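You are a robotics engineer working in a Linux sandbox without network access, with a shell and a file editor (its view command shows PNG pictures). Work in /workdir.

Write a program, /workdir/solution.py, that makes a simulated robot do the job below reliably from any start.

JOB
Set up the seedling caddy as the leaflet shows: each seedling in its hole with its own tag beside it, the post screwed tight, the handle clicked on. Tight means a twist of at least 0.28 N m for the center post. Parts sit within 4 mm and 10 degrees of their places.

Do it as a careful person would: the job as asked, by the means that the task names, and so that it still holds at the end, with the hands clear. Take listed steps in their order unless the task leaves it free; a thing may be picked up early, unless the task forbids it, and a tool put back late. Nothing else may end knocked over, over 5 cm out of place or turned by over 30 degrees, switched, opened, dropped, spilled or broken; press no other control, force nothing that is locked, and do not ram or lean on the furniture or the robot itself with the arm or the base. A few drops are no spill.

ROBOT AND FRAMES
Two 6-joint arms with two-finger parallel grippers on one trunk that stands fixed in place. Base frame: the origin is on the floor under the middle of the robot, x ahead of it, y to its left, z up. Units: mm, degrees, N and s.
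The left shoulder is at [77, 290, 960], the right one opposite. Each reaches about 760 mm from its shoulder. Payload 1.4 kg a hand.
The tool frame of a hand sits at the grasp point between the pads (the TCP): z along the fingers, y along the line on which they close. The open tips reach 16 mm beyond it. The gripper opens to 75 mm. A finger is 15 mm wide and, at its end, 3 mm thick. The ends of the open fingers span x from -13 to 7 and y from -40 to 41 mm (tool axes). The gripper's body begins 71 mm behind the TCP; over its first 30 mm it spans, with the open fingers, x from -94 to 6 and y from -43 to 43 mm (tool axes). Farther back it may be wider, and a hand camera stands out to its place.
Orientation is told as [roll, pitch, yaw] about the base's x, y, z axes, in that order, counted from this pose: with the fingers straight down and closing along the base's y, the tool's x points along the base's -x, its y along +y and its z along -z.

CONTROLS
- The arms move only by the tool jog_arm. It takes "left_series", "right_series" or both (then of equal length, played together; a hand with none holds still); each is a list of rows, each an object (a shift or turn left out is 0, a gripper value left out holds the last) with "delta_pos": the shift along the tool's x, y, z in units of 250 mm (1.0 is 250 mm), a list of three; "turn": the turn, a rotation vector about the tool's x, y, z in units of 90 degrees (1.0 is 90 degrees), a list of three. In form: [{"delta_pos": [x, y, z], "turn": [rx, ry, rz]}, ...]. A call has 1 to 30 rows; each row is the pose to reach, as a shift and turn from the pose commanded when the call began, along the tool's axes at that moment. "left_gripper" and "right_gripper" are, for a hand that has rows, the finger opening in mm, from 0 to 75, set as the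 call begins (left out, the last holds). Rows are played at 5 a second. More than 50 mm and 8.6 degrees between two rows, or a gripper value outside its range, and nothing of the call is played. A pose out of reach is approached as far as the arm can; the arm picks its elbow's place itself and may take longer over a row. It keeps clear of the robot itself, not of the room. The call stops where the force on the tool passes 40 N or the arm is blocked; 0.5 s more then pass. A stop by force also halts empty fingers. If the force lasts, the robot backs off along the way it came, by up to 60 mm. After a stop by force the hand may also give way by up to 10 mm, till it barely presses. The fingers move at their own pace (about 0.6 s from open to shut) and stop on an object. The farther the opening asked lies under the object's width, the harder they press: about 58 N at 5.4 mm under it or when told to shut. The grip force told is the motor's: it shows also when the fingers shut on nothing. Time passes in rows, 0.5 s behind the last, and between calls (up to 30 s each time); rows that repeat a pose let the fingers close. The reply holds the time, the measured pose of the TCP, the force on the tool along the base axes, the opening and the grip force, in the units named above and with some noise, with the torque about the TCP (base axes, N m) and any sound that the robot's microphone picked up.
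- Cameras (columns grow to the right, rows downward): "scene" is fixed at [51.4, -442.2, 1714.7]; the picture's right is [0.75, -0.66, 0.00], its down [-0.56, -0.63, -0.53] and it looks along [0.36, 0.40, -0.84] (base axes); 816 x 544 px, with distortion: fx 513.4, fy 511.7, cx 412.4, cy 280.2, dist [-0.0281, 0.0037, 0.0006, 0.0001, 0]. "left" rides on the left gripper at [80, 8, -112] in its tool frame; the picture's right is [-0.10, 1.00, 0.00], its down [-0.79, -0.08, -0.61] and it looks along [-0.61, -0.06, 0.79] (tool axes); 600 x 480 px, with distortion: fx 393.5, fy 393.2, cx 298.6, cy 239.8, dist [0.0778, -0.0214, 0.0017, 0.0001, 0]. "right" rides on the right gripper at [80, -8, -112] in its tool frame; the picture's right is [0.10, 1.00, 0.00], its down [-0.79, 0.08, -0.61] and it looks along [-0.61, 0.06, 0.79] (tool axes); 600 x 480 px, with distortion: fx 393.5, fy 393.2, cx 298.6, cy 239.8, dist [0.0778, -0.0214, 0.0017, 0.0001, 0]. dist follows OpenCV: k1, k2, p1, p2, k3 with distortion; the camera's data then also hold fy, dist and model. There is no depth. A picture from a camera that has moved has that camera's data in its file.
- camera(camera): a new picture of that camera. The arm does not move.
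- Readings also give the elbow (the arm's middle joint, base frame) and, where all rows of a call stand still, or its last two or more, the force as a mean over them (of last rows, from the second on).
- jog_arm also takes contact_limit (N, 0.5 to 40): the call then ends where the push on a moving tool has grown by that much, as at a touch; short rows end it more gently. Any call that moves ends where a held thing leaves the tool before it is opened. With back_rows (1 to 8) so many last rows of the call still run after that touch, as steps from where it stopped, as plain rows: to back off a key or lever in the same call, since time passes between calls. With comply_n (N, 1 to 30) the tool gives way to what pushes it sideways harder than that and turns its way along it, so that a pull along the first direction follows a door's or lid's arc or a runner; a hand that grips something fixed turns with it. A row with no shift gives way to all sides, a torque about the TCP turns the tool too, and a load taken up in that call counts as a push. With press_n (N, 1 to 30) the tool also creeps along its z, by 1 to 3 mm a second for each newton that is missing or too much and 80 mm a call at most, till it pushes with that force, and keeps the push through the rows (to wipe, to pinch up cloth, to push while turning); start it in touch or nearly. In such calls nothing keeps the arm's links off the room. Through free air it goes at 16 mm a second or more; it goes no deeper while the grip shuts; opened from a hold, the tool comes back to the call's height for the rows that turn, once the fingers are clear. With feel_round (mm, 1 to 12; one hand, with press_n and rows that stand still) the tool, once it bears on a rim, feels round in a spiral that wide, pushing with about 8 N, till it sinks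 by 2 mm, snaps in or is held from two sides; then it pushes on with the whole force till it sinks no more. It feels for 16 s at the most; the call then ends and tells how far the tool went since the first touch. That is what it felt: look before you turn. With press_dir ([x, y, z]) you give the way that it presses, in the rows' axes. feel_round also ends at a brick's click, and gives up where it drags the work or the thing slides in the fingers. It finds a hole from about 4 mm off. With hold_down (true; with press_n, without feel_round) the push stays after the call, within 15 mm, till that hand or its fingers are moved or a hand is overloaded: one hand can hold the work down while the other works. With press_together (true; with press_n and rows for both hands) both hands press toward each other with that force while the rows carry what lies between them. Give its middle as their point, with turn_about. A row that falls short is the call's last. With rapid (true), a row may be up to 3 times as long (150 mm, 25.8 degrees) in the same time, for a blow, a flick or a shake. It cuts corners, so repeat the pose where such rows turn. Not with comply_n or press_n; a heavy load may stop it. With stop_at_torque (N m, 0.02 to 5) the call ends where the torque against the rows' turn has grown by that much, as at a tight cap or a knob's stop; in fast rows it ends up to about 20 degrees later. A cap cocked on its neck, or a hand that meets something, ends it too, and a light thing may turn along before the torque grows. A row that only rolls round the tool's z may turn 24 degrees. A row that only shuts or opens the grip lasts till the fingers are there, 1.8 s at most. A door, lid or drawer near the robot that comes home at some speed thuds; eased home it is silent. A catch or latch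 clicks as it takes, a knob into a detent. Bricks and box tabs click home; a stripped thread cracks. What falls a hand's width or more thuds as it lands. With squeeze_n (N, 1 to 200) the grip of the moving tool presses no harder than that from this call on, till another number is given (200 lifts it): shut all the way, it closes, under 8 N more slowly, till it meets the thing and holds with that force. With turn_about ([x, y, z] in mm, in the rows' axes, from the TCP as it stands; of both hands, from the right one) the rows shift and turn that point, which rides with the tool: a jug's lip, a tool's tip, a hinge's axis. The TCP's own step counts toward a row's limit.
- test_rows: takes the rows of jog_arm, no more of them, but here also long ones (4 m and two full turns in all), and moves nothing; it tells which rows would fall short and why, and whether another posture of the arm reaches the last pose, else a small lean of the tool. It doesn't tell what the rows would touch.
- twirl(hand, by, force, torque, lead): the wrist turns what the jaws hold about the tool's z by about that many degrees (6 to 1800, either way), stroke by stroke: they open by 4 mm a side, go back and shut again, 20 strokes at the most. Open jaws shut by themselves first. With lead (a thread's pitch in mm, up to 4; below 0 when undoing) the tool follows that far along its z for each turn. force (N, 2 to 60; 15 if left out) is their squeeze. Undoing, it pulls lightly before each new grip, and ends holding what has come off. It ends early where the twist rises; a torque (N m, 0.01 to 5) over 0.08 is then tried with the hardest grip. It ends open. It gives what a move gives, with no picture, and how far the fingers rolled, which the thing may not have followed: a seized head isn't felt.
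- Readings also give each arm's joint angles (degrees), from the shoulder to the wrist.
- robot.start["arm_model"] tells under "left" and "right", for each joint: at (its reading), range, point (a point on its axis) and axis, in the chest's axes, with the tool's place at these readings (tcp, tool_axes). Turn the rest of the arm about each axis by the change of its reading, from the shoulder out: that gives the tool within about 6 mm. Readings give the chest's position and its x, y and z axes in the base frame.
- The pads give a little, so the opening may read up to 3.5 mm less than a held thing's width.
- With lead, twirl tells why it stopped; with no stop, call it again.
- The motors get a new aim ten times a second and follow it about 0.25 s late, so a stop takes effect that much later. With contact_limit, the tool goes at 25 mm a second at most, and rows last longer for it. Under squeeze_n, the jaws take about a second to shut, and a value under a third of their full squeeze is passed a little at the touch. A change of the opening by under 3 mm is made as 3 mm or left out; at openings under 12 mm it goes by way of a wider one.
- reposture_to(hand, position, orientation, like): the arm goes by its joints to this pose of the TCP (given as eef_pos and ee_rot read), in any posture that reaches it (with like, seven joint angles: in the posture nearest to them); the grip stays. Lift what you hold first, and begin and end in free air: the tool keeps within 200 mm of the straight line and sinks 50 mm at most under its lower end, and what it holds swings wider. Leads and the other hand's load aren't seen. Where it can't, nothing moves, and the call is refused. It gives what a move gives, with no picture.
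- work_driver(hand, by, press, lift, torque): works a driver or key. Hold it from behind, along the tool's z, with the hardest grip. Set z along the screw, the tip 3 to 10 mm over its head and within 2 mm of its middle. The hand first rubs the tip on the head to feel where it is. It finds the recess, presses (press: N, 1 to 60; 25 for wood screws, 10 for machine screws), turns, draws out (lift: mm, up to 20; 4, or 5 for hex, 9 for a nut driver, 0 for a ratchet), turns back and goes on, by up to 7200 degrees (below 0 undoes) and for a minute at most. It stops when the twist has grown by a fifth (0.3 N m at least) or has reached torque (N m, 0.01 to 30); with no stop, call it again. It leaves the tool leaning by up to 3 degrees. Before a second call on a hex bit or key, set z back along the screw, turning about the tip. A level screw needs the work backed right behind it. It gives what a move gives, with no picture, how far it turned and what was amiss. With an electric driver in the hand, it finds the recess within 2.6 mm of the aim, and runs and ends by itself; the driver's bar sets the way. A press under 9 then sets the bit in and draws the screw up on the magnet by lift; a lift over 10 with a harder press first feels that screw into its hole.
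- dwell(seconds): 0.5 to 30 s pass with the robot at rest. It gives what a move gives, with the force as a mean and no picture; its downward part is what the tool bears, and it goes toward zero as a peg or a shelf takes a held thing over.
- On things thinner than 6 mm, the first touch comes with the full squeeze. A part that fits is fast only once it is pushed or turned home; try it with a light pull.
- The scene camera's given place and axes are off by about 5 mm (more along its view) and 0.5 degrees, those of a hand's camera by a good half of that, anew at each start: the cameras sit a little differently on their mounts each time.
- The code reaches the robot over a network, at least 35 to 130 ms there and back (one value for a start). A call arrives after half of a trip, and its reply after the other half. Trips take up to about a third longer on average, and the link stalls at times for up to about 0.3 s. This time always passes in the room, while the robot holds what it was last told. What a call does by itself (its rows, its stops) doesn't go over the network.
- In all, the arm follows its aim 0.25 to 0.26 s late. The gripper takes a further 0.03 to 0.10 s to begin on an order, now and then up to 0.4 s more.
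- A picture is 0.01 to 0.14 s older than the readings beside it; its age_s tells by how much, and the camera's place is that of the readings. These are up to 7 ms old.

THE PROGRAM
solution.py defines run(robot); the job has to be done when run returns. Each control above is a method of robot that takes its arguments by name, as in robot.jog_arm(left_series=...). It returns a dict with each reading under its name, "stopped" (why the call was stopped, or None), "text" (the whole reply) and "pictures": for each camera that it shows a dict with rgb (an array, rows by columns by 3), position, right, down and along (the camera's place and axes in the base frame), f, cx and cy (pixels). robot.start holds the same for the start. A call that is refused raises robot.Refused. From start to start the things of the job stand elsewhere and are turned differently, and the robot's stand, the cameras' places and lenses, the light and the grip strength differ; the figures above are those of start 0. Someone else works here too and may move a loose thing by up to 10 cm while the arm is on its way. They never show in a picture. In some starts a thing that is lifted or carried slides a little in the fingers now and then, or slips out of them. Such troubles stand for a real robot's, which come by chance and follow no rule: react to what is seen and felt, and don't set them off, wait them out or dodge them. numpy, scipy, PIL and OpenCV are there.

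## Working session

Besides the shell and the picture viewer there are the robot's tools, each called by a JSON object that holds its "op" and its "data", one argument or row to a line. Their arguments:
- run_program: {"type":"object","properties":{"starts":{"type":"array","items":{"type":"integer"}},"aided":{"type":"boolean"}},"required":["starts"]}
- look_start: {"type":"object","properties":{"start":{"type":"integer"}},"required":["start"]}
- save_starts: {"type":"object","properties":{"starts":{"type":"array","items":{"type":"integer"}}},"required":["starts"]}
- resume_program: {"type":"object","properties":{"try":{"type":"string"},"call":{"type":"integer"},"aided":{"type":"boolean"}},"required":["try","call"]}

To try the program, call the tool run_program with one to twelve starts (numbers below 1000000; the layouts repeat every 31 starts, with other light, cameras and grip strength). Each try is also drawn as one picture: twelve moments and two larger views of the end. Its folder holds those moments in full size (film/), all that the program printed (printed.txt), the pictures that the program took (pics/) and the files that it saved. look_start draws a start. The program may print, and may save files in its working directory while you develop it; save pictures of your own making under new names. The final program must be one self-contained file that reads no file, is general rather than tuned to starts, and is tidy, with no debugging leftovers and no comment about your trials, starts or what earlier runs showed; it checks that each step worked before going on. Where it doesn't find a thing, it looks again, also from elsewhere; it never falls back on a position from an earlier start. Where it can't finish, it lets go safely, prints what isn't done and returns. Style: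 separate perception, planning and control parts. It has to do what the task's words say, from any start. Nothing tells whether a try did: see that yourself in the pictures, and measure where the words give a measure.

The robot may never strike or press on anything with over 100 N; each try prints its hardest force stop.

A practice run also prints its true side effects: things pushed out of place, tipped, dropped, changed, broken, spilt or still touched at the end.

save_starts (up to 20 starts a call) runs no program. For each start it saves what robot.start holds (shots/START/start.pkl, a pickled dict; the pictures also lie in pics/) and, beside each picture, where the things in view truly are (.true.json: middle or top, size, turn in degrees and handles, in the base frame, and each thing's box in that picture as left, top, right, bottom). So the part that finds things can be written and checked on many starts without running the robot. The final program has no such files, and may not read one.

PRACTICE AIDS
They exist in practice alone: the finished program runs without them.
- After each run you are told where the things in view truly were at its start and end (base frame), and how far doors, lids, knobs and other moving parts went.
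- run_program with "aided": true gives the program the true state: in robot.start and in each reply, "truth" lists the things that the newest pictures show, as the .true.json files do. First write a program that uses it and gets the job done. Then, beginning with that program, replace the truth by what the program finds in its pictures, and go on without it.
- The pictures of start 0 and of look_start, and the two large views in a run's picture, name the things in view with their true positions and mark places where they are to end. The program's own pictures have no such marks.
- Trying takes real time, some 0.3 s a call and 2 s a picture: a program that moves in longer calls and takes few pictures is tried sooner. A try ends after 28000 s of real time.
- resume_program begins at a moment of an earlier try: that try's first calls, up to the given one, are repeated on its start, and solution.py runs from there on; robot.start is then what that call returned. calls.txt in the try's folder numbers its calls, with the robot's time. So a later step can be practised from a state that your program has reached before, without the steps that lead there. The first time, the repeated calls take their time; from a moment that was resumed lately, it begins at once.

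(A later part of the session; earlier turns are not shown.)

```bash
cd /workdir/dev/src; cat 10_basics.py 20_shapes.py 30_kinematics.py
```

```text
"""Sets up the seedling caddy: plate, seedlings, tags, center post, carry handle.

The file has five parts: the shapes of the things, the arms' kinematics, perception, planning and
control. The job at the end puts them together. Units are mm, degrees, N and s; poses are 4 x 4 matrices.
"""
import functools
import itertools
from dataclasses import dataclass, field

import cv2
import numpy as np
from scipy.spatial import ConvexHull
from scipy.spatial.transform import Rotation

X, Y, Z = np.eye(3)


def rot(axis, degrees):
    """Rotation matrix about a unit axis; an array of angles gives a stack of matrices."""
    return turn(np.multiply.outer(degrees, axis))


def turn(vector):
    """Rotation matrix (or stack) for a rotation vector in degrees."""
    vector = np.asarray(vector, float)
    flat = Rotation.from_rotvec(vector.reshape(-1, 3), degrees=True).as_matrix()
    return flat.reshape(vector.shape[:-1] + (3, 3))


def turn_of(matrix):
    """Rotation vector in degrees of a rotation matrix or pose."""
    flat = Rotation.from_matrix(matrix[..., :3, :3].reshape(-1, 3, 3)).as_rotvec(degrees=True)
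    return flat.reshape(matrix.shape[:-2] + (3,))


def pose(place=(0, 0, 0), axes=np.eye(3)):
    place, axes = np.asarray(place, float), np.asarray(axes, float)
    out = np.zeros(np.broadcast_shapes(place.shape[:-1], axes.shape[:-2]) + (4, 4))
    out[..., :3, :3], out[..., :3, 3], out[..., 3, 3] = axes, place, 1
    return out


def inverse(frame):
    back = np.swapaxes(frame[..., :3, :3], -1, -2)
    return pose(-(back @ frame[..., :3, 3:])[..., 0], back)


def carry(frame, points):
    """Points (n x 3, or one) given in a frame, told in the frame's parent."""
    points = np.asarray(points, float)
    if points.ndim == 1:
        return frame[..., :3, :3] @ points + frame[..., :3, 3]
    return points @ np.swapaxes(frame[..., :3, :3], -1, -2) + frame[..., None, :3, 3]


def shifted(frame, shift):
    return pose(shift) @ frame


def nudged(frame, change):
    """The frame shifted by change[:3] and turned about its own origin by change[3:], in parent axes."""
    change = np.asarray(change, float)
    return pose(frame[..., :3, 3] + change[..., :3], turn(change[..., 3:]) @ frame[..., :3, :3])


def change_between(start, end):
    """The inverse of nudged."""
    turned = end[..., :3, :3] @ np.swapaxes(start[..., :3, :3], -1, -2)
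    return np.concatenate([end[..., :3, 3] - start[..., :3, 3], turn_of(turned)], -1)


def length(vectors):
    return np.linalg.norm(vectors, axis=-1)


def unit(vectors):
    return vectors / np.maximum(length(vectors), 1e-12)[..., None]


def angle_between(first, second):
    return np.degrees(np.arccos(np.clip(np.sum(unit(first) * unit(second), -1), -1, 1)))


def heading(vector):
    return np.degrees(np.arctan2(vector[..., 1], vector[..., 0]))


def wrapped(degrees, period=360):
    return (degrees + period / 2) % period - period / 2


def spread_of(shift, angle):
    """Covariance of a pose change from deviations in mm and degrees, one or three of each."""
    return np.diag(np.concatenate([np.broadcast_to(shift, 3), np.broadcast_to(angle, 3)]) ** 2.0)


class Trouble(Exception):
    """A step could not be done."""


# ---------------------------------------------------------------------------------------------------
# Shapes: the things, the bench and the hand, each as convex solids in a frame of its own
# ---------------------------------------------------------------------------------------------------

BOARD_TOP, TABLE_TOP = 750.0, 740.0
TRAY_FLOOR, PLATE_SEAT, STUD_TIP = 4.0, 29.0, 59.4
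HUB_TOP, SOCKET_TOP = 18.0, 12.0
POST_SHOULDER, POST_TOP = 94.0, 106.0
FINGERTIP = 15.0
KINDS = ("mustard", "collard", "kohlrabi")
# The leaflet's view from above: each hole's place on the plate and its seedling, far row first.
LEAFLET = {(43, 80): "mustard", (43, 0): "collard", (43, -80): "kohlrabi",
           (-43, 80): "collard", (-43, 0): "kohlrabi", (-43, -80): "mustard"}
SOCKETS = {(85 * np.sign(x), y): kind for (x, y), kind in LEAFLET.items()}
TAG_HOLDERS = [(x, y) for x in (-155, -105) for y in (-190, -275, -360)]
FINGERS_DOWN = np.diag([-1.0, 1.0, -1.0])
ASKEW = spread_of((8, 8, 4), 10)


def ring(radius, height, count=32):
    angles = (np.arange(count) + 0.5) * 2 * np.pi / count
    return np.column_stack([radius * np.cos(angles), radius * np.sin(angles), np.full(count, height)])


def lathe(*profile, count=32):
    return np.vstack([ring(radius, height, count) for radius, height in profile])


def rounded(half_x, half_y, radius, height):
    """The corners of a rectangle with rounded corners, anticlockwise."""
    angles = np.radians(np.add.outer([0, 90, 180, 270], np.linspace(0, 90, 6)).ravel())
    centres = np.repeat([[1, 1], [-1, 1], [-1, -1], [1, -1]], 6, 0) * [half_x - radius, half_y - radius]
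    return np.column_stack([centres + radius * np.column_stack([np.cos(angles), np.sin(angles)]),
                            np.full(24, height)])


def box(*spans):
    return np.array(list(itertools.product(*spans)), float)


class Solid:
    """A convex piece. With a colour, its outline is looked for in pictures; a soft one hides nothing."""

    def __init__(self, corners, colour=None, soft=False):
        self.corners, self.colour, self.soft = corners, colour, soft
        self.hull = ConvexHull(corners)
        self.planes = np.unique(self.hull.equations.round(4), axis=0)
        self.centre = (corners.min(0) + corners.max(0)) / 2
        self.radius = length(corners - self.centre).max()

    def surface(self, spacing):
        """Evenly strewn points of the surface, each followed by its normal."""
        triangles = self.corners[self.hull.simplices]
        areas = length(np.cross(triangles[:, 1] - triangles[:, 0], triangles[:, 2] - triangles[:, 0])) / 2
        count = max(8, int(areas.sum() / spacing ** 2))
        chosen = np.searchsorted(np.cumsum(areas), (np.arange(count) + 0.5) * areas.sum() / count)
        shares = np.random.default_rng(0).dirichlet(np.ones(3), count)
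        return np.hstack([np.einsum("nk,nkd->nd", shares, triangles[chosen]), self.hull.equations[chosen, :3]])

    def skin(self, spacing):
        """Points on the edges and faces, for clearance tests."""
        ends = self.corners[self.hull.simplices[:, [[0, 1], [1, 2], [2, 0]]]].reshape(-1, 2, 3)
        lines = [np.linspace(a, b, int(length(b - a) / spacing) + 2) for a, b in ends]
        points = np.vstack([self.corners, *lines, self.surface(spacing)[:, :3]])
        first = np.unique(np.floor(points / spacing), axis=0, return_index=True)[1]
        return points[np.sort(first)]


def crease(loop, spacing, hole=False, facing=0, at=(0, 0)):
    """Samples on the edge of a level face: point, way out of the face, and when they count.

    With facing 1 they count only where the way out leads toward the camera, with -1 only elsewhere.
    """
    steps = np.roll(loop, -1, 0) - loop
    marks = np.concatenate([[0], np.cumsum(length(steps))])
    along = np.arange(spacing / 2, marks[-1], spacing)
    index = np.searchsorted(marks, along) - 1
    points = loop[index] + unit(steps[index]) * (along - marks[index])[:, None] + (*at, 0)
    return np.column_stack([points, np.cross(unit(steps[index]), -Z if hole else Z), np.full(len(points), facing)])


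@dataclass
class Patch:
    """Points with normals at which a colour should show (sign 1) or should not (sign -1)."""
    colour: str
    spots: np.ndarray
    weight: float = 1.0
    sign: int = 1
    rimmed: bool = False


def level(points):
    return np.hstack([points, np.tile(Z, (len(points), 1))])


def painted(solids, spacing):
    return Patch(solids[0].colour, np.vstack([solid.surface(spacing) for solid in solids]), rimmed=True)


@dataclass
class Rest:
    """A way to lie on a level support, how the thing looks then, a point by which a search begins, and the leeway."""
    tilt: float
    patches: list
    key: tuple
    key_colour: str
    spread: np.ndarray


def hand_axes(azimuth, tilt, roll=0.0):
    """Fingers down, then leaned so that they point toward the azimuth with the camera low."""
    return rot(Z, azimuth) @ rot(Y, -np.asarray(tilt, float)) @ rot(X, roll) @ FINGERS_DOWN


def grips(axes, centre, depth):
    """Tool poses whose fingertips reach so far past a point between the pads."""
    return pose(centre - axes[..., 2] * (FINGERTIP - depth), axes).reshape(-1, 4, 4)


def grid(*ranges):
    return [values.ravel() for values in np.meshgrid(*ranges, indexing="ij")]


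@dataclass(eq=False)
class Shape:
    name: str
    solids: list
    rests: list = field(default_factory=list)
    creases: dict = field(default_factory=dict)
    period: float = 180.0
    grasps: np.ndarray = None
    width: float = 0.0
    gap: float = 8.0
    squeeze: float = 200.0
    kind_colours: tuple = ()
    kind_spots: np.ndarray = None

    def __post_init__(self):
        self.corners = np.vstack([solid.corners for solid in self.solids if not solid.soft])
        self.centre = (self.corners.min(0) + self.corners.max(0)) / 2
        self.radius = length(self.corners - self.centre).max()

    def skin(self):
        return np.vstack([solid.skin(min(12.0, self.radius / 7)) for solid in self.solids])

    def resting(self, tilt, yaws):
        """Poses on the plane z = 0 with the middle over the origin."""
        axes = rot(Z, yaws) @ rot(Y, -tilt)
        lowest = (self.corners @ rot(Y, -tilt)[2]).min()
        return pose(-(axes @ self.centre) * (1, 1, 0) - lowest * Z, axes)


def tray_shape():
    """Origin: on the board, under the stud."""
    pan = Solid(np.vstack([rounded(97, 121, 12, 0), rounded(97.6, 121.5, 12, 25.1)]))
    stud = Solid(lathe((3.8, 25.4), (3.8, STUD_TIP - 1), (3.2, STUD_TIP), count=16), "steel")
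    patches = [Patch("green", level(crease(rounded(83, 107, 12, 20), 25)[:, :3])),
               Patch("green", level(crease(rounded(116, 140, 12, 20), 25)[:, :3]), sign=-1)]
    rest = Rest(0, patches, (0, 0, 20), "green", spread_of((40, 40, 0.3), (0.05, 0.05, 8)))
    creases = {"green": crease(rounded(97.85, 121.75, 12, 25.1), 4, facing=-1),
               "rim": crease(rounded(97.4, 121.3, 12, 25.1), 4, facing=1)}
    return Shape("tray", [pan, stud], [rest], creases)


def plate_shape():
    """Origin: the middle of the top face."""
    outline = rounded(98, 122, 12.3, 0)
    solids = [Solid(np.vstack([outline, outline - 4 * Z])), Solid(lathe((12.1, 0), (12.1, HUB_TOP), count=16)),
              Solid(box((-93, 93), (-117, 117), (-11, -4)), soft=True)]
    solids += [Solid(box((-4.6, 4.6), (-9.2, 9.2), (0, SOCKET_TOP)) + (*at, 0)) for at in SOCKETS]
    creases = [crease(outline, 5), crease(ring(12.1, HUB_TOP), 3, facing=1)]
    creases += [crease(ring(22.55, 0, 64), 4, hole=True, at=at) for at in LEAFLET]
    creases += [crease(rounded(2.05, 6.55, 0.1, SOCKET_TOP), 2.5, hole=True, at=at) for at in SOCKETS]
    around = np.vstack([ring(31, 0, 10) + (*at, 0) for at in LEAFLET])
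    within = np.vstack([ring(15, -2, 7) + (*at, 0) for at in LEAFLET])
    patches = [Patch("pale", level(around)), Patch("pale", level(within), sign=-1),
               Patch("pale", level(crease(rounded(91, 115, 12, 0), 35)[:, :3]), 0.4),
               Patch("pale", level(crease(rounded(106, 130, 12, -4), 35)[:, :3]), 0.4, sign=-1)]
    azimuths, tilts = grid(np.arange(0, 360, 10), np.arange(-10, 46, 5))
    heights = 4 + 7 * np.abs(np.sin(np.radians(tilts))) + 7 * np.cos(np.radians(tilts))
    grasps = grips(hand_axes(azimuths, tilts), np.outer(heights, Z), 7)
    plate = Shape("plate", solids, [Rest(0, patches, (0, 0, 0), "any", spread_of((20, 20, 3), (3, 3, 8)))], {"pale": np.vstack(creases)}, 180, grasps, 24.2)
    plate.corners = np.vstack([plate.corners, solids[2].corners])
    return plate


def cup_shape():
    """Origin: the middle of the bottom."""
    body = Solid(lathe((17.5, 0), (25.2, 47)), "pale")
    plant = Solid(lathe((4, 47), (22, 72), (18, 88), count=10), soft=True)
    creases = [crease(ring(22.5, 47, 64), 2.5, hole=True), crease(ring(25.3, 47, 64), 4, facing=1)]
    leaves = np.vstack([ring(1, 56, 2), ring(4, 66, 4), ring(10, 74, 6), ring(12, 81, 6)])
    foliage = Patch("leaf", np.hstack([leaves, 0 * leaves]), 0.5)
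    soil = Patch("soil", level(np.vstack([ring(18, 45, 12), ring(10, 45, 6)])))
    standing = [soil, foliage, Patch("soil", level(np.vstack([ring(25, 47, 14), ring(29, 44, 14)])), sign=-1),
                Patch("pale", level(ring(24, 47, 16)), 0.5)]
    lying = [painted([body], 8), foliage, Patch("leaf", body.surface(14), 0.3, sign=-1)]
    rests = [Rest(0, standing, (0, 0, 45), "soil", spread_of((8, 8, 0.5), 0.7)), Rest(80.6, lying, (0, 0, 74), "leaf", ASKEW)]
    grasps = grips(hand_axes(*grid(np.arange(0, 360, 15), np.arange(-10, 121, 5))), 44 * Z, 9)
    return Shape("seedling", [body, plant], rests, {"pale": np.vstack(creases)}, 0, grasps, width=50.4, gap=6.0,
                 squeeze=6.0, kind_colours=("lime", "sage", "purple"), kind_spots=leaves)


def tag_shape():
    """Origin: the end of the stem; the face looks along x."""
    outline = rounded(19, 11, 4, 0)[:, [2, 0, 1]] + 45 * Z
    head = Solid(np.vstack([outline - 1.5 * X, outline + 1.5 * X]), "tag")
    stem = Solid(box((-1.5, 1.5), (-6, 6), (0, 35)), "tag")
    rests = [Rest(tilt, [painted([head, stem], 3.5)], (0, 0, 45), "tag", spread_of((8, 8, 1), (2.5, 2.5, 8))) for tilt in (0, 90)]
    grasps = grips(hand_axes(*grid([0, 180], np.arange(-30, 126, 5))), 47 * Z, 9)
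    return Shape("tag", [head, stem], rests, grasps=grasps, width=38.0, gap=6.0, squeeze=25.0,
                 kind_colours=("yellow", "blue", "purple"), kind_spots=box((0,), (-15, -8, 0, 8, 15), (37, 53)))


def post_shape():
    """Origin: the mouth of the threaded bore."""
    shaft = Solid(lathe((9, 0), (9, 72)), "green")
    head = Solid(lathe((9, 70), (13.2, 74), (13.2, POST_SHOULDER)), "green")
    spigot = Solid(lathe((6, POST_SHOULDER), (6, POST_TOP - 1.2), (4.8, POST_TOP)), "green")
    solids = [shaft, head, spigot]
    rests = [Rest(tilt, [painted(solids, 6)], (0, 0, 50), "green", ASKEW) for tilt in (87, 0)]
    grasps = grips(hand_axes(*grid(np.arange(0, 360, 15), np.arange(0, 116, 5))), 82 * Z, 6)
    return Shape("post", solids, rests, period=0, grasps=grasps, width=25.5)


def handle_shape():
    """Origin: the mouth of the socket; the bar runs along y."""
    bar = Solid(lathe((6.5, -40), (9, -37), (9, 37), (6.5, 40))[:, [0, 2, 1]] + 28 * Z, "red")
    socket = Solid(lathe((12, 0), (12, 16), (9, 26)), "red")
    rests = [Rest(tilt, [painted([bar, socket], 5)], (0, 0, 28), "red", ASKEW) for tilt in (104, 0)]
    ends, rounds, leans = grid([90, -90], np.arange(-130, 131, 5), [-20, -10, 0, 10, 20, 30])
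    axes = rot(Y, rounds) @ hand_axes(ends, leans)
    grasps = grips(axes, np.outer(24 * np.sign(ends), Y) + 28 * Z, 3.5)
    return Shape("handle", [bar, socket], rests, grasps=grasps, width=18.0)


def bench_shape():
    """The board with its tag holders and peg, the table, and room for what else stands there. Origin: the tray's."""
    board = box((-195, 155), (-430, 430), (TABLE_TOP - BOARD_TOP, 0))
    table = box((-400, 600), (-1200, 900), (-200, TABLE_TOP - BOARD_TOP))
    peg = lathe((4, 0), (4, 13), count=8) + (-145, 210, 0)
    holders = [box((-5, 5), (-9.5, 9.5), (0, 18)) + (*at, 0) for at in TAG_HOLDERS]
    leaflet = np.vstack([box((180, 500), (-350, 185), (-10,)), box((285, 500), (-350, 185), (265,))])
    neighbours = box((20, 600), (-1200, -660), (-10, 220))
    return Shape("bench", [Solid(corners) for corners in (board, table, peg, *holders, leaflet, neighbours)])


TRAY, PLATE, CUP, TAG, POST, HANDLE = (tray_shape(), plate_shape(), cup_shape(), tag_shape(), post_shape(),
                                       handle_shape())
BENCH = bench_shape()
LEAFLET_FACE = np.array([(x, y, z) for x, z in ((190, -10), (295, 260)) for y in (-345, 180)], float)
TRUNK = Shape("trunk", [Solid(box((-200, 170), (-440, 440), (745, 860))),
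                        *(Solid(lathe((70, 845), (70, 1000), count=12) + (60, y, 0)) for y in (-300, 300))])

# One finger in the tool's frame, with y counted from its pad.
FINGER_EDGE = np.array([(6.7, 24.8, -55.2), (6.4, 7.3, -12.7), (6.3, 2.65, 13.9), (6.3, 0, 14.9), (-7, 0, 14.6),
                        (-35.8, 0, -25.1)])
FINGER = [Solid(np.vstack([box((-7, 6.4), (0, 2.7), (FINGERTIP,)), box((-27, 6.4), (0, 7.3), (-12.7,))])),
          Solid(np.vstack([box((-27, 6.4), (0, 7.3), (-12.7,)), box((-60, 6.7), (0, 24.8), (-55.2, -71))]))]
PALM = [Solid(box((-94, 6), (-43, 43), (-101, -71))), Solid(lathe((40, -200), (40, -101), count=12) - 44 * X),
        Solid(box((0, 70), (-10, 10), (-135, -108)))]
CAMERA_SKIN = np.vstack([ring(21 * np.cos(rise), 21 * np.sin(rise), 9) for rise in np.radians([-70, -35, 0, 35, 70])])
FINGER_SKIN = np.vstack([FINGER[0].corners, FINGER[0].skin(5), FINGER[1].skin(9)])
PALM_SKIN = np.vstack([np.vstack([solid.corners, solid.skin(16)]) for solid in PALM])


def on_both_fingers(points, opening):
    outer = points + opening / 2 * Y
    return np.stack([outer, outer * (1, -1, 1)])


def hand_skin(side, opening):
    return np.vstack([*on_both_fingers(FINGER_SKIN, opening), PALM_SKIN, CAMERA_SKIN + (80, 8 * side, -112)])


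# ---------------------------------------------------------------------------------------------------
# Kinematics: six joints an arm; side is 1 for the left arm and -1 for the right
# ---------------------------------------------------------------------------------------------------

SIDES = {"left": 1, "right": -1}
LOWEST = np.array([-148, -88, 22, -88, 2, -118.0])
HIGHEST = np.array([173, 118, 175, 88, 178, 118.0])
UPPER_ARM, FOREARM, WRIST_DROP = 264.0, np.array([245.0, 0, 60.0]), 74.0
WRIST_TO_TOOL = np.array([-44, 0, -166.3])


def shoulder(side):
    return np.array([60.0, 300.0 * side, 960.0])


def links(side, joints):
    """The frames of the six links and of the tool."""
    q = np.moveaxis(np.asarray(joints, float), -1, 0)
    steps = [pose(shoulder(side), rot(Z, -side * q[0])), pose(20 * X, rot(Y, q[1])),
             pose(UPPER_ARM * Z, rot(Y, q[2] - 90)), pose(FOREARM, rot(Y, q[3] - 90)),
             pose(-WRIST_DROP * Z, rot(X, side * (q[4] - 90))), pose(axes=rot(Z, side * q[5])),
             pose(WRIST_TO_TOOL, FINGERS_DOWN)]
    return list(itertools.accumulate(steps, np.matmul))


def tool_at(side, joints):
    return links(side, joints)[-1]


def joints_for(side, frames):
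    """Joint angles for tool poses. A pose out of reach gives a straight elbow, which is out of range."""
    wrist = carry(frames, WRIST_TO_TOOL) - shoulder(side)
    swing = heading(wrist)
    local = rot(Z, -swing) @ frames[..., :3, :3] @ FINGERS_DOWN
    pitch = np.arctan2(local[..., 0, 2], local[..., 2, 2])
    sway = np.degrees(np.arcsin(np.clip(-local[..., 1, 2], -1, 1)))
    roll = np.degrees(np.arctan2(local[..., 1, 0], local[..., 1, 1]))
    out = length(wrist[..., :2]) - 20 + WRIST_DROP * np.sin(pitch)
    up = wrist[..., 2] + WRIST_DROP * np.cos(pitch)
    span, fore = np.maximum(np.hypot(out, up), 1), length(FOREARM)
    bend = np.arccos(np.clip((span ** 2 - UPPER_ARM ** 2 - fore ** 2) / (2 * UPPER_ARM * fore), -1, 1))
    lift = np.degrees(np.arctan2(out, up) - np.arctan2(fore * np.sin(bend), UPPER_ARM + fore * np.cos(bend)))
    elbow = np.degrees(bend + np.arctan2(FOREARM[2], FOREARM[0]))
    return np.stack([-side * swing, lift, elbow, np.degrees(pitch) + 180 - lift - elbow, 90 + side * sway,
                     side * roll], -1)


def room_left(joints):
    """Degrees to the nearest end of a joint's range."""
    return np.minimum(joints - LOWEST, HIGHEST - joints).min(-1)


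def joint_axes(side, joints):
    """Each joint's axis and a point on it."""
    frames = np.stack(links(side, joints)[:6], -3)
    local = np.array([-side * Z, Y, Y, Y, side * X, side * Z])
    return np.einsum("...jab,jb->...ja", frames[..., :3, :3], local), frames[..., :3, 3]


def joint_torques(side, joints, point, force, torque=np.zeros(3)):
    """The joint torques (N m) that amount to a force at a point and a torque."""
    axes, pivots = joint_axes(side, joints)
    return np.sum(axes * (np.cross(np.asarray(point)[..., None, :] - pivots, force) / 1000 + torque), -1)
```

```bash
cd /workdir/dev/src; cat 40_perception.py 45_calibration.py
```

```text
# ---------------------------------------------------------------------------------------------------
# Perception: colours give a thing's rough pose, its edges the exact one
# ---------------------------------------------------------------------------------------------------

RAIL_ROW = 368
EDGE_NOISE = 0.9


def step_up(values, edge, width=0.08):
    return np.clip(0.5 + (values - edge) / (2 * width), 0, 1)


def colour_share(colour, rgb):
    """How much (0 to 1) pixels look like a colour, whatever the light."""
    if colour == "tag":
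        return np.maximum.reduce([colour_share(name, rgb) for name in TAG.kind_colours])
    if colour == "leaf":
        return np.maximum.reduce([colour_share(name, rgb) for name in CUP.kind_colours])
    if colour == "vivid":
        return np.maximum.reduce([colour_share(name, rgb) for name in ("tag", "leaf", "red")])
    red, green, blue = np.moveaxis(np.log(np.maximum(rgb, 0) + 6), -1, 0)
    over_red, over_green = green - red, blue - green
    if colour == "green":
        return step_up(over_red, 0.11, 0.06) * step_up(-over_green, 0.05)
    if colour == "sage":
        return step_up(over_red, 0.11, 0.06) * step_up(-over_green, 0.05) * step_up(over_green, -0.72)
    if colour == "lime":
        return step_up(over_red, -0.02, 0.04) * step_up(-over_green, 0.72)
    if colour == "yellow":
        return step_up(over_red, -0.55) * step_up(-over_red, 0.02, 0.04) * step_up(-over_green, 0.95, 0.15)
    if colour == "blue":
        return step_up(over_red + over_green, -0.05, 0.3) * step_up(over_green, -0.25) * step_up(-red, -5.1) * step_up(over_red, -0.15)
    if colour == "purple":
        return step_up(-over_red, 0.27) * step_up(over_green, -0.08)
    return step_up(-over_red, 0.72) * step_up(-over_green, -0.1)


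def is_edge_of(colour, inner, outer):
    """Whether the colours just inside and just outside suit an edge of a face of this colour."""
    if colour == "pale":
        return (inner[..., 2] > 1.07 * outer[..., 2] + 2) & (colour_share("vivid", inner) < 0.5)
    if colour == "finger":
        return (outer.sum(-1) > 1.3 * inner.sum(-1)) & (inner.max(-1) < 125)
    if colour == "rim":
        return (inner[..., 1] > 1.07 * outer[..., 1]) & (colour_share("green", inner) > 0.5)
    if colour == "steel":
        return is_edge_of("green", outer, inner)
    if colour == "green":
        inside, outside = ((side[..., 1] + 6) / (np.maximum(side[..., 0], 0) + 6) for side in (inner, outer))
        return (inside > 1.02) & (inside > 1.12 * outside) & (outside < 1.15)
    inside = colour_share(colour, inner)
    return (inside > 0.45) & (colour_share(colour, outer) < inside - 0.4)


class View:
    """A hand camera's picture without its distortion, and the pose from which it was taken."""

    def __init__(self, picture):
        self.lens = np.array([[picture["f"], 0, picture["cx"]], [0, picture["fy"], picture["cy"]], [0, 0, 1]])
        self.size = np.array(picture["rgb"].shape[1::-1])
        columns, rows = cv2.initUndistortRectifyMap(self.lens, np.array(picture["dist"], float), None, self.lens,
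                                                    tuple(self.size), cv2.CV_32FC1)
        flat = cv2.remap(picture["rgb"].astype(np.float32), columns, rows, cv2.INTER_LANCZOS4,
                         borderMode=cv2.BORDER_REPLICATE)
        self.rgb = cv2.GaussianBlur(flat, (0, 0), 0.7)
        self.free = (columns > 2) & (columns < self.size[0] - 3) & (rows > 2) & (rows < RAIL_ROW)
        self.free[[0, 1, -1]] = self.free[:, [0, 1, -2, -1]] = False
        self.frame = np.eye(4)
        self.shares = {}

    @property
    def eye(self):
        return self.frame[:3, 3]

    def rays(self, points):
        return (points - self.eye) @ (self.frame[:3, :3] @ self.lens.T)

    def pixels(self, points):
        rays = self.rays(points)
        return np.where(rays[..., 2:] > 10, rays[..., :2] / np.maximum(rays[..., 2:], 10), -1e4)

    def pick(self, image, pixels):
        cells = np.clip(pixels + 0.5, 0, self.size - 1).astype(np.int32)
        return image[cells[..., 1], cells[..., 0]]

    def shows(self, points):
        return self.pick(self.free, self.pixels(points))

    def covered(self, point_sets, margin=0):
        """The pixels within the outlines of convex sets of points."""
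        mask = np.zeros(self.free.shape, np.uint8)
        for points in point_sets:
            pixels = self.pixels(points[self.rays(points)[:, 2] > 10])
            if len(pixels) > 2:
                cv2.fillConvexPoly(mask, cv2.convexHull(np.round(pixels * 8).astype(np.int32)), 1, shift=3)
        return cv2.dilate(mask, np.ones((2 * margin + 1,) * 2)) > 0

    def hide_fingers(self, tool, opening):
        self.free &= ~self.covered([carry(tool, corners) for solid in FINGER
                                    for corners in on_both_fingers(solid.corners, opening)], 3)

    def contrast(self):
        """The log of each pixel's blue against that of its surroundings."""
        blue, free = np.log(np.maximum(self.rgb[..., 2], 0) + 10), self.free.astype(np.float32)
        around = cv2.blur(cv2.blur(blue * free, (51, 51)), (51, 51))
        return blue - around / np.maximum(cv2.blur(cv2.blur(free, (51, 51)), (51, 51)), 1e-3)

    def share(self, colour):
        if colour not in self.shares:
            if colour == "any":
                share = np.ones(self.free.shape)
            elif colour == "pale":
                share = step_up(self.contrast(), 0.02, 0.12) * (1 - self.share("vivid"))
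            elif colour == "soil":
                share = step_up(-cv2.medianBlur(self.contrast(), 5), 0.2, 0.12)
                share = np.where(self.share("vivid") > 0.5, 0.4, share)
            else:
                share = colour_share(colour, self.rgb)
            self.shares[colour] = share.astype(np.float32)
        return self.shares[colour]


def blocked(eye, points, placed, beyond=False):
    """Which points lie behind one of the placed solids; with beyond, also those in front of one."""
    hit = np.zeros(len(points), bool)
    ways, distances = unit(points - eye), length(points - eye)
    for solid, frame in placed:
        near = np.flatnonzero(~hit & (length(np.cross(ways, carry(frame, solid.centre) - eye)) < solid.radius))
        if solid.soft or not near.size:
            continue
        heights = solid.planes[:, :3] @ carry(inverse(frame), eye) + solid.planes[:, 3] + (-0.6 if beyond else 0.3)
        rates = ways[near] @ frame[:3, :3] @ solid.planes[:, :3].T
        crossings = -heights / np.where(np.abs(rates) < 1e-9, 1e-9, rates)
        enters = np.where(rates < 0, crossings, 0).max(1)
        leaves = np.where(rates >= 0, crossings, np.inf).min(1)
        hit[near] = (enters < leaves) & (beyond | (enters < distances[near] - 1))
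    return hit


def perpendicular(vectors):
    return unit(np.stack([vectors[..., 1], -vectors[..., 0]], -1))


def outline_of(view, corners, spacing=4.0):
    """Points on the outline of a convex solid, and the outline's normals in the picture."""
    pixels = view.pixels(corners)
    if pixels.min() < -3000:
        return np.zeros((0, 3)), np.zeros((0, 2))
    order = cv2.convexHull(pixels.astype(np.float32), returnPoints=False)[:, 0]
    following = np.roll(order, -1)
    steps = pixels[following] - pixels[order]
    marks = np.concatenate([[0], np.cumsum(length(steps))])
    along = np.arange(spacing / 2, marks[-1], spacing)
    index = np.searchsorted(marks, along) - 1
    shares = ((along - marks[index]) / length(steps[index]))[:, None]
    return corners[order[index]] * (1 - shares) + corners[following[index]] * shares, perpendicular(steps[index])


def creases_of(view, creases, frame, own):
    """Points on the edges of a thing's level faces that it does not hide itself, and their normals."""
    points, ways, up = carry(frame, creases[:, :3]), creases[:, 3:6] @ frame[:3, :3].T, frame[:3, 2]
    toward, pixels = unit(view.eye - points), view.pixels(points)
    normals = perpendicular(view.pixels(points + 0.1 * np.cross(up, ways)) - pixels)
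    normals *= np.sign(np.sum(normals * (view.pixels(points + 0.1 * ways) - pixels), 1))[:, None]
    counts = (toward @ up > 0.2) & ((creases[:, 6] == 0) | (np.sum(toward * ways, 1) * creases[:, 6] > 0.03) & (up[2] > 0.6))
    counts &= ~blocked(view.eye, points + 0.3 * up, own)
    return points[counts], normals[counts]


def edges_of(view, shape, frame, placed):
    """The edges of a thing that should be in sight: points, their normals in the picture, and their colours."""
    own = [(solid, frame) for solid in shape.solids]
    parts = [(*creases_of(view, creases, frame, own), colour) for colour, creases in shape.creases.items()]
    for solid in shape.solids:
        if solid.colour and (solid.colour != "pale" or frame[2, 2] < 0.6):
            points, normals = outline_of(view, carry(frame, solid.corners))
            free = ~blocked(view.eye, points, [pair for pair in own if pair[0] is not solid and pair[0].colour], True)
            parts.append((points[free], normals[free], solid.colour))
    points, normals = (np.vstack([part[column] for part in parts]) for column in (0, 1))
    colours = np.repeat([part[2] for part in parts], [len(part[0]) for part in parts])
    pixels = view.pixels(points)
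    seen = view.pick(view.free, pixels + normals) & view.pick(view.free, pixels - 2 * normals)
    seen &= (colours != "pale") | (view.pick(view.share("vivid"), pixels - 2 * normals) < 0.5)
    seen[seen] = ~blocked(view.eye, points[seen], placed)
    return points[seen], normals[seen], colours[seen]


def finger_edges(view, tool, opening):
    counts = (14, 10, 1, 4, 16)
    runs = [np.linspace(start, end, count + 2)[1:-1] for start, end, count in zip(FINGER_EDGE, FINGER_EDGE[1:], counts)]
    ahead = np.vstack(runs) + 0.01 * np.repeat(np.diff(FINGER_EDGE, axis=0), counts, 0)
    points, ahead = (carry(tool, on_both_fingers(row, opening).reshape(-1, 3)) for row in (np.vstack(runs), ahead))
    normals = perpendicular(view.pixels(ahead) - view.pixels(points)) * np.repeat([-1, 1], sum(counts))[:, None]
    seen = view.shows(points)
    return points[seen], normals[seen], np.full(seen.sum(), "finger")


def nearest_edges(view, pixels, normals, reach, colours):
    """How far along each normal a suitable edge lies, and whether there is one."""
    offsets = np.arange(-np.ceil(reach.max()) - 2.5, np.ceil(reach.max()) + 2.6, 0.5)
    lines = pixels[:, None] + offsets[:, None] * normals[:, None]
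    profiles = sum(cv2.remap(view.rgb, (lines + aside * perpendicular(normals)[:, None]).astype(np.float32), None,
                             cv2.INTER_LINEAR, borderMode=cv2.BORDER_REPLICATE) for aside in (-1.2, 0, 1.2)) / 3
    inner, outer, offsets = profiles[:, 3:-5], profiles[:, 5:-3], offsets[5:-5]
    # The cross product of two colours is blind to shadows.
    by_brightness = np.isin(colours, ("pale", "rim", "finger"))[:, None]
    slopes = np.where(by_brightness, length(inner - outer), length(np.cross(inner, outer)) / 25)
    before, here, after = slopes[:, :-2], slopes[:, 1:-1], slopes[:, 2:]
    suitable = (here >= before) & (here > after) & (here > 2.5) & (np.abs(offsets) <= reach[:, None])
    suitable &= view.pick(view.free, lines[:, 5:-5])
    for colour in set(colours):
        peaks = suitable & (colours == colour)[:, None]
        suitable[peaks] = is_edge_of(colour, profiles[:, 1:-9][peaks], profiles[:, 9:-1][peaks])
    merits = suitable * np.sqrt(here) * np.exp(-0.5 * (offsets / (0.8 * reach[:, None] + 0.01)) ** 2)
    best = (np.arange(len(pixels)), merits.argmax(1))
    between = 0.25 * (before - after)[best] / np.minimum((before - 2 * here + after)[best], -1e-6)
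    return offsets[best[1]] + np.clip(between, -0.25, 0.25), suitable[best]


@dataclass
class Fit:
    """A pose from edges, what the picture alone tells of it, and how many edge points were in sight and agreed."""
    frame: np.ndarray
    spread: np.ndarray
    information: np.ndarray
    pull: np.ndarray
    seen: int
    agreed: int

    @property
    def quality(self):
        return self.agreed / max(self.seen, 1)

    @property
    def holds(self):
        return self.agreed >= 16 and self.quality > 0.6


def fit_edges(view, edges, expected, spread, start=None, widest=10):
    """Moves a pose, within its expected spread, till the edges that `edges` gives for it meet those of the picture."""
    frame, stiffness = expected if start is None else start, np.linalg.inv(spread)
    fit = Fit(expected, spread, np.zeros((6, 6)), np.zeros(6), 0, 0)
    for limit in [*np.geomspace(widest, 2, int(2.5 * np.log(widest))), 2]:
        points, normals, colours = edges(frame)
        if len(points) < 8:
            break
        pixels, arms = view.pixels(points), points - frame[:3, 3]
        slopes = np.column_stack([np.sum((view.pixels(points + 0.1 * way) - pixels) * normals, 1) * 10
                                  for way in (X, Y, Z)])
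        slopes = np.hstack([slopes, np.radians(np.cross(arms, slopes))])
        reach = np.clip(3 * np.sqrt(np.einsum("ni,ij,nj->n", slopes, spread, slopes)), 2, limit)
        reach[colours == "rim"] *= limit < 7
        offsets, found = nearest_edges(view, pixels, normals, reach, colours)
        drift, move = change_between(expected, frame), np.zeros(6)
        for scale in (limit / 2, limit / 3, max(limit / 5, 0.6)):
            weights = found / (1 + ((offsets - slopes @ move) / scale) ** 2) / max(EDGE_NOISE, scale / 2) ** 2
            information = slopes.T @ (slopes * weights[:, None])
            pull = slopes.T @ (weights * offsets)
            move = np.linalg.solve(information + stiffness, pull - stiffness @ drift)
        frame = nudged(frame, move)
        agreed = int(np.sum(found & (np.abs(offsets - slopes @ move) < 1.2)))
        fit = Fit(frame, np.linalg.inv(information + stiffness), information, pull - information @ move, len(points),
                  agreed)
    return fit


def fit_shape(view, shape, placed, expected, spread, start=None, widest=10):
    return fit_edges(view, lambda frame: edges_of(view, shape, frame, placed), expected, spread, start, widest)


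class Matcher:
    """Scores many poses of a shape by the colours at the places where its patches would show."""

    def __init__(self, view, explained=()):
        self.view, self.maps = view, {}
        self.open = view.free & ~view.covered(explained, 2)

    def votes(self, colour, points):
        if colour not in self.maps:
            self.maps[colour] = cv2.blur((2 * self.view.share(colour) - 1) * self.open, (3, 3))
        return self.view.pick(self.maps[colour], self.view.pixels(points))

    def score(self, patches, frames):
        """From -1 to 1; what is out of sight counts nothing."""
        total, weight = 0.0, 0.0
        for patch in patches:
            points = carry(frames, patch.spots[:, :3])
            normals = patch.spots[:, 3:] @ np.swapaxes(frames[:, :3, :3], 1, 2)
            facing = np.sum(normals * unit(self.view.eye - frames[:, None, :3, 3]), -1)
            areas = np.maximum(facing, 0) + ~patch.spots[:, 3:].any(1)
            parts = [(patch.sign, points, areas)]
            if patch.rimmed:
                margin = 0.018 * length(self.view.eye - frames[:, None, :3, 3])[..., None]
                parts.append((-1, points + margin * normals, np.maximum(0.35 - np.abs(facing), 0)))
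            for sign, places, shares in parts:
                mean = np.sum(self.votes(patch.colour, places) * shares, 1) / np.maximum(shares.sum(1), 0.5)
                total, weight = total + sign * patch.weight * mean, weight + patch.weight
        return total / weight

    def climb(self, patches, frame, spread, rounds=6):
        """The best pose near a first guess, and its score."""
        random, root = np.random.default_rng(1), np.linalg.cholesky(spread)
        for scale in np.geomspace(1, 0.15, rounds):
            changes = np.vstack([np.zeros(6), scale * random.normal(size=(90, 6)) @ root.T])
            scores = self.score(patches, nudged(frame, changes))
            frame = nudged(frame, changes[np.argsort(-scores)[:5]].mean(0))
        return frame, self.score(patches, frame[None])[0]

    def search(self, shape, rest, places, count):
        """The best poses of a shape that rests on one of the places, well apart from each other."""
        round_from_above = rest.tilt == 0 and shape.period == 0
        yaws = np.zeros(1) if round_from_above else np.arange(0, 360 if rest.tilt else shape.period, 12.0)
        poses = shape.resting(rest.tilt, yaws)
        keys = carry(poses, np.array(rest.key, float))
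        places = places[self.votes(rest.key_colour, places + keys[0, 2] * Z) > 0.2]
        if not len(places):
            return []
        poses[:, :2, 3] -= keys[:, :2]
        frames = (pose(places)[:, None] @ poses).reshape(-1, 4, 4)
        sparse = [Patch(p.colour, p.spots[::max(1, len(p.spots) // 60)], p.weight, p.sign, p.rimmed) for p in rest.patches]
        scores = np.concatenate([self.score(sparse, frames[i:i + 2000]) for i in range(0, len(frames), 2000)])
        found, middles = [], carry(frames, shape.centre)
        while len(found) < count and scores.max() > 0.12:
            best = scores.argmax()
            found.append(self.climb(rest.patches, frames[best], spread_of((4, 4, 2), (2, 2, 7))))
            scores[length(middles - middles[best]) < 0.7 * shape.radius] = -1
        return found


def kind_votes(view, shape, frame, placed):
    """How much of each kind's colour shows on a tag or a plant."""
    points = carry(frame, shape.kind_spots)
    points = points[view.shows(points) & ~blocked(view.eye, points, placed)]
    votes = np.array([view.pick(view.share(colour), view.pixels(points)).sum() for colour in shape.kind_colours])
    return votes / len(shape.kind_spots)


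@dataclass
class Stance:
    """An arm's joints as read and as commanded, and its opening."""
    side: int
    read: np.ndarray
    command: np.ndarray
    opening: float


def camera_mount(side):
    return pose((80, 8 * side, -111.5), rot(Z, 5.6 * side) @ rot(Y, -37.73) @ rot(Z, 90))


class Calibration:
    """A Kalman filter over what the readings leave open.

    For each arm it holds the joints' offsets and their sag, the pose of the shoulder, the camera's seat, and a small
    rest that fades as the hand moves on. The poses of the two landmarks, tray and plate, follow.
    """
    PLAY = np.array([0.15, 0.01, 0.005, 0.03, 0.06, 0.03])
    ARM_MEAN = [0] * 6 + [0, 1.4, 0.3, 4.9, 7, 0] + [0, 0, -3.8, 0, -1, 0] + [0] * 12
    ARM_SPREAD = ([1, 1, 1, 3, 2, 2.5] + [0.01, 0.3, 0.2, 0.6, 1, 0.01] + [13, 4, 4, 0.15, 0.2, 0.01]
                  + [2.5, 2.5, 3, 0.2, 0.2, 0.2] + [0.35] * 3 + [0.08] * 3)
    OFFSET, SAG, SHOULDER, SEAT, REST = np.split(np.arange(30), 5)
    LANDMARKS = {TRAY: np.arange(60, 66), PLATE: np.arange(66, 72)}
    FIT_SPREAD = spread_of(0.15, 0.06)

    def __init__(self):
        self.state = np.array(2 * self.ARM_MEAN + [0] * 12, float)
        self.spread = np.diag(np.square(2 * self.ARM_SPREAD + [1] * 12))
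        self.origins = {}
        self.last_place = {1: np.zeros(3), -1: np.zeros(3)}

    def part(self, side, which, state=None):
        return (self.state if state is None else state)[..., which + 30 * (side < 0)]

    def stand(self, side, state=None):
        """How the whole arm is displaced."""
        return nudged(pose(shoulder(side)), self.part(side, self.SHOULDER, state)) @ pose(-shoulder(side))

    def joint_errors(self, side, joints, lag=0.0, state=None):
        """True joint angles less their readings; lag is the reading less the command."""
        levers = joint_torques(side, joints, carry(tool_at(side, joints), np.array([-44.0, 0, -110])), -Z)
        sag = self.part(side, self.SAG, state) * levers
        return self.part(side, self.OFFSET, state) + sag + self.PLAY * np.tanh(lag / 0.15) + 0.04 * lag

    def tool(self, stance, state=None):
        joints = stance.read + self.joint_errors(stance.side, stance.read, stance.read - stance.command, state)
        return nudged(self.stand(stance.side, state) @ tool_at(stance.side, joints), self.part(stance.side, self.REST, state))

    def camera(self, stance, state=None):
        return self.tool(stance, state) @ nudged(camera_mount(stance.side), self.part(stance.side, self.SEAT, state))

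    def readings_for(self, side, frames):
        """What the joints must read for the tool to be truly at these poses."""
        joints = joints_for(side, inverse(self.stand(side)) @ nudged(frames, -self.part(side, self.REST)))
        return joints - self.joint_errors(side, joints - self.part(side, self.OFFSET))

    def landmark(self, shape, state=None):
        return nudged(self.origins[shape], (self.state if state is None else state)[..., self.LANDMARKS[shape]])

    def place_landmark(self, shape, frame, spread):
        """Forgets where a landmark was, and begins anew from this pose."""
        index = self.LANDMARKS[shape]
        self.origins[shape] = frame
        self.state[index] = self.spread[index] = self.spread[:, index] = 0
        self.spread[np.ix_(index, index)] = spread

    def arrive(self, stance):
        """Lets the rest fade by how far the hand has come since its last picture."""
        place = tool_at(stance.side, stance.read)[:3, 3]
        kept = np.exp(-(length(place - self.last_place[stance.side]) + 10) / 150)
        self.last_place[stance.side] = place
        rest = self.REST + 30 * (stance.side < 0)
        fade = np.ones(len(self.state))
        fade[rest] = kept
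        self.state, self.spread = self.state * fade, self.spread * np.outer(fade, fade)
        self.spread[np.ix_(rest, rest)] += (1 - kept ** 2) * np.diag(np.square(self.ARM_SPREAD[-6:]))

    def appearance(self, view, stance, landmark, state):
        """Where a landmark would seem to be from the view's assumed pose, and how that changes with the state."""
        states = state + 0.01 * np.vstack([np.zeros(len(state)), np.eye(len(state))])
        frames = view.frame @ inverse(self.camera(stance, states)) @ landmark(states)
        return frames[0], change_between(frames[0], frames[1:]).T / 0.01

    def expect(self, view, stance, landmark):
        """A landmark's pose and its spread, as the view should show it. Landmark maps a state to a pose."""
        frame, slopes = self.appearance(view, stance, landmark, self.state)
        return frame, slopes @ self.spread @ slopes.T + self.FIT_SPREAD

    def absorb(self, view, stance, landmark, fit):
        """Takes in a landmark's fit, and corrects the view's pose."""
        softening = np.linalg.inv(np.eye(6) + fit.information @ self.FIT_SPREAD)
        information, pull, state = softening @ fit.information, softening @ fit.pull, self.state
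        for _ in range(3):
            frame, slopes = self.appearance(view, stance, landmark, state)
            gap = change_between(fit.frame, frame) + slopes @ (self.state - state)
            gain = self.spread @ slopes.T @ np.linalg.inv(np.eye(6) + information @ slopes @ self.spread @ slopes.T)
            state = self.state + gain @ (pull - information @ gap)
        spread = self.spread - gain @ information @ slopes @ self.spread
        self.state, self.spread = state, (spread + spread.T) / 2
        view.frame = self.camera(stance)
```

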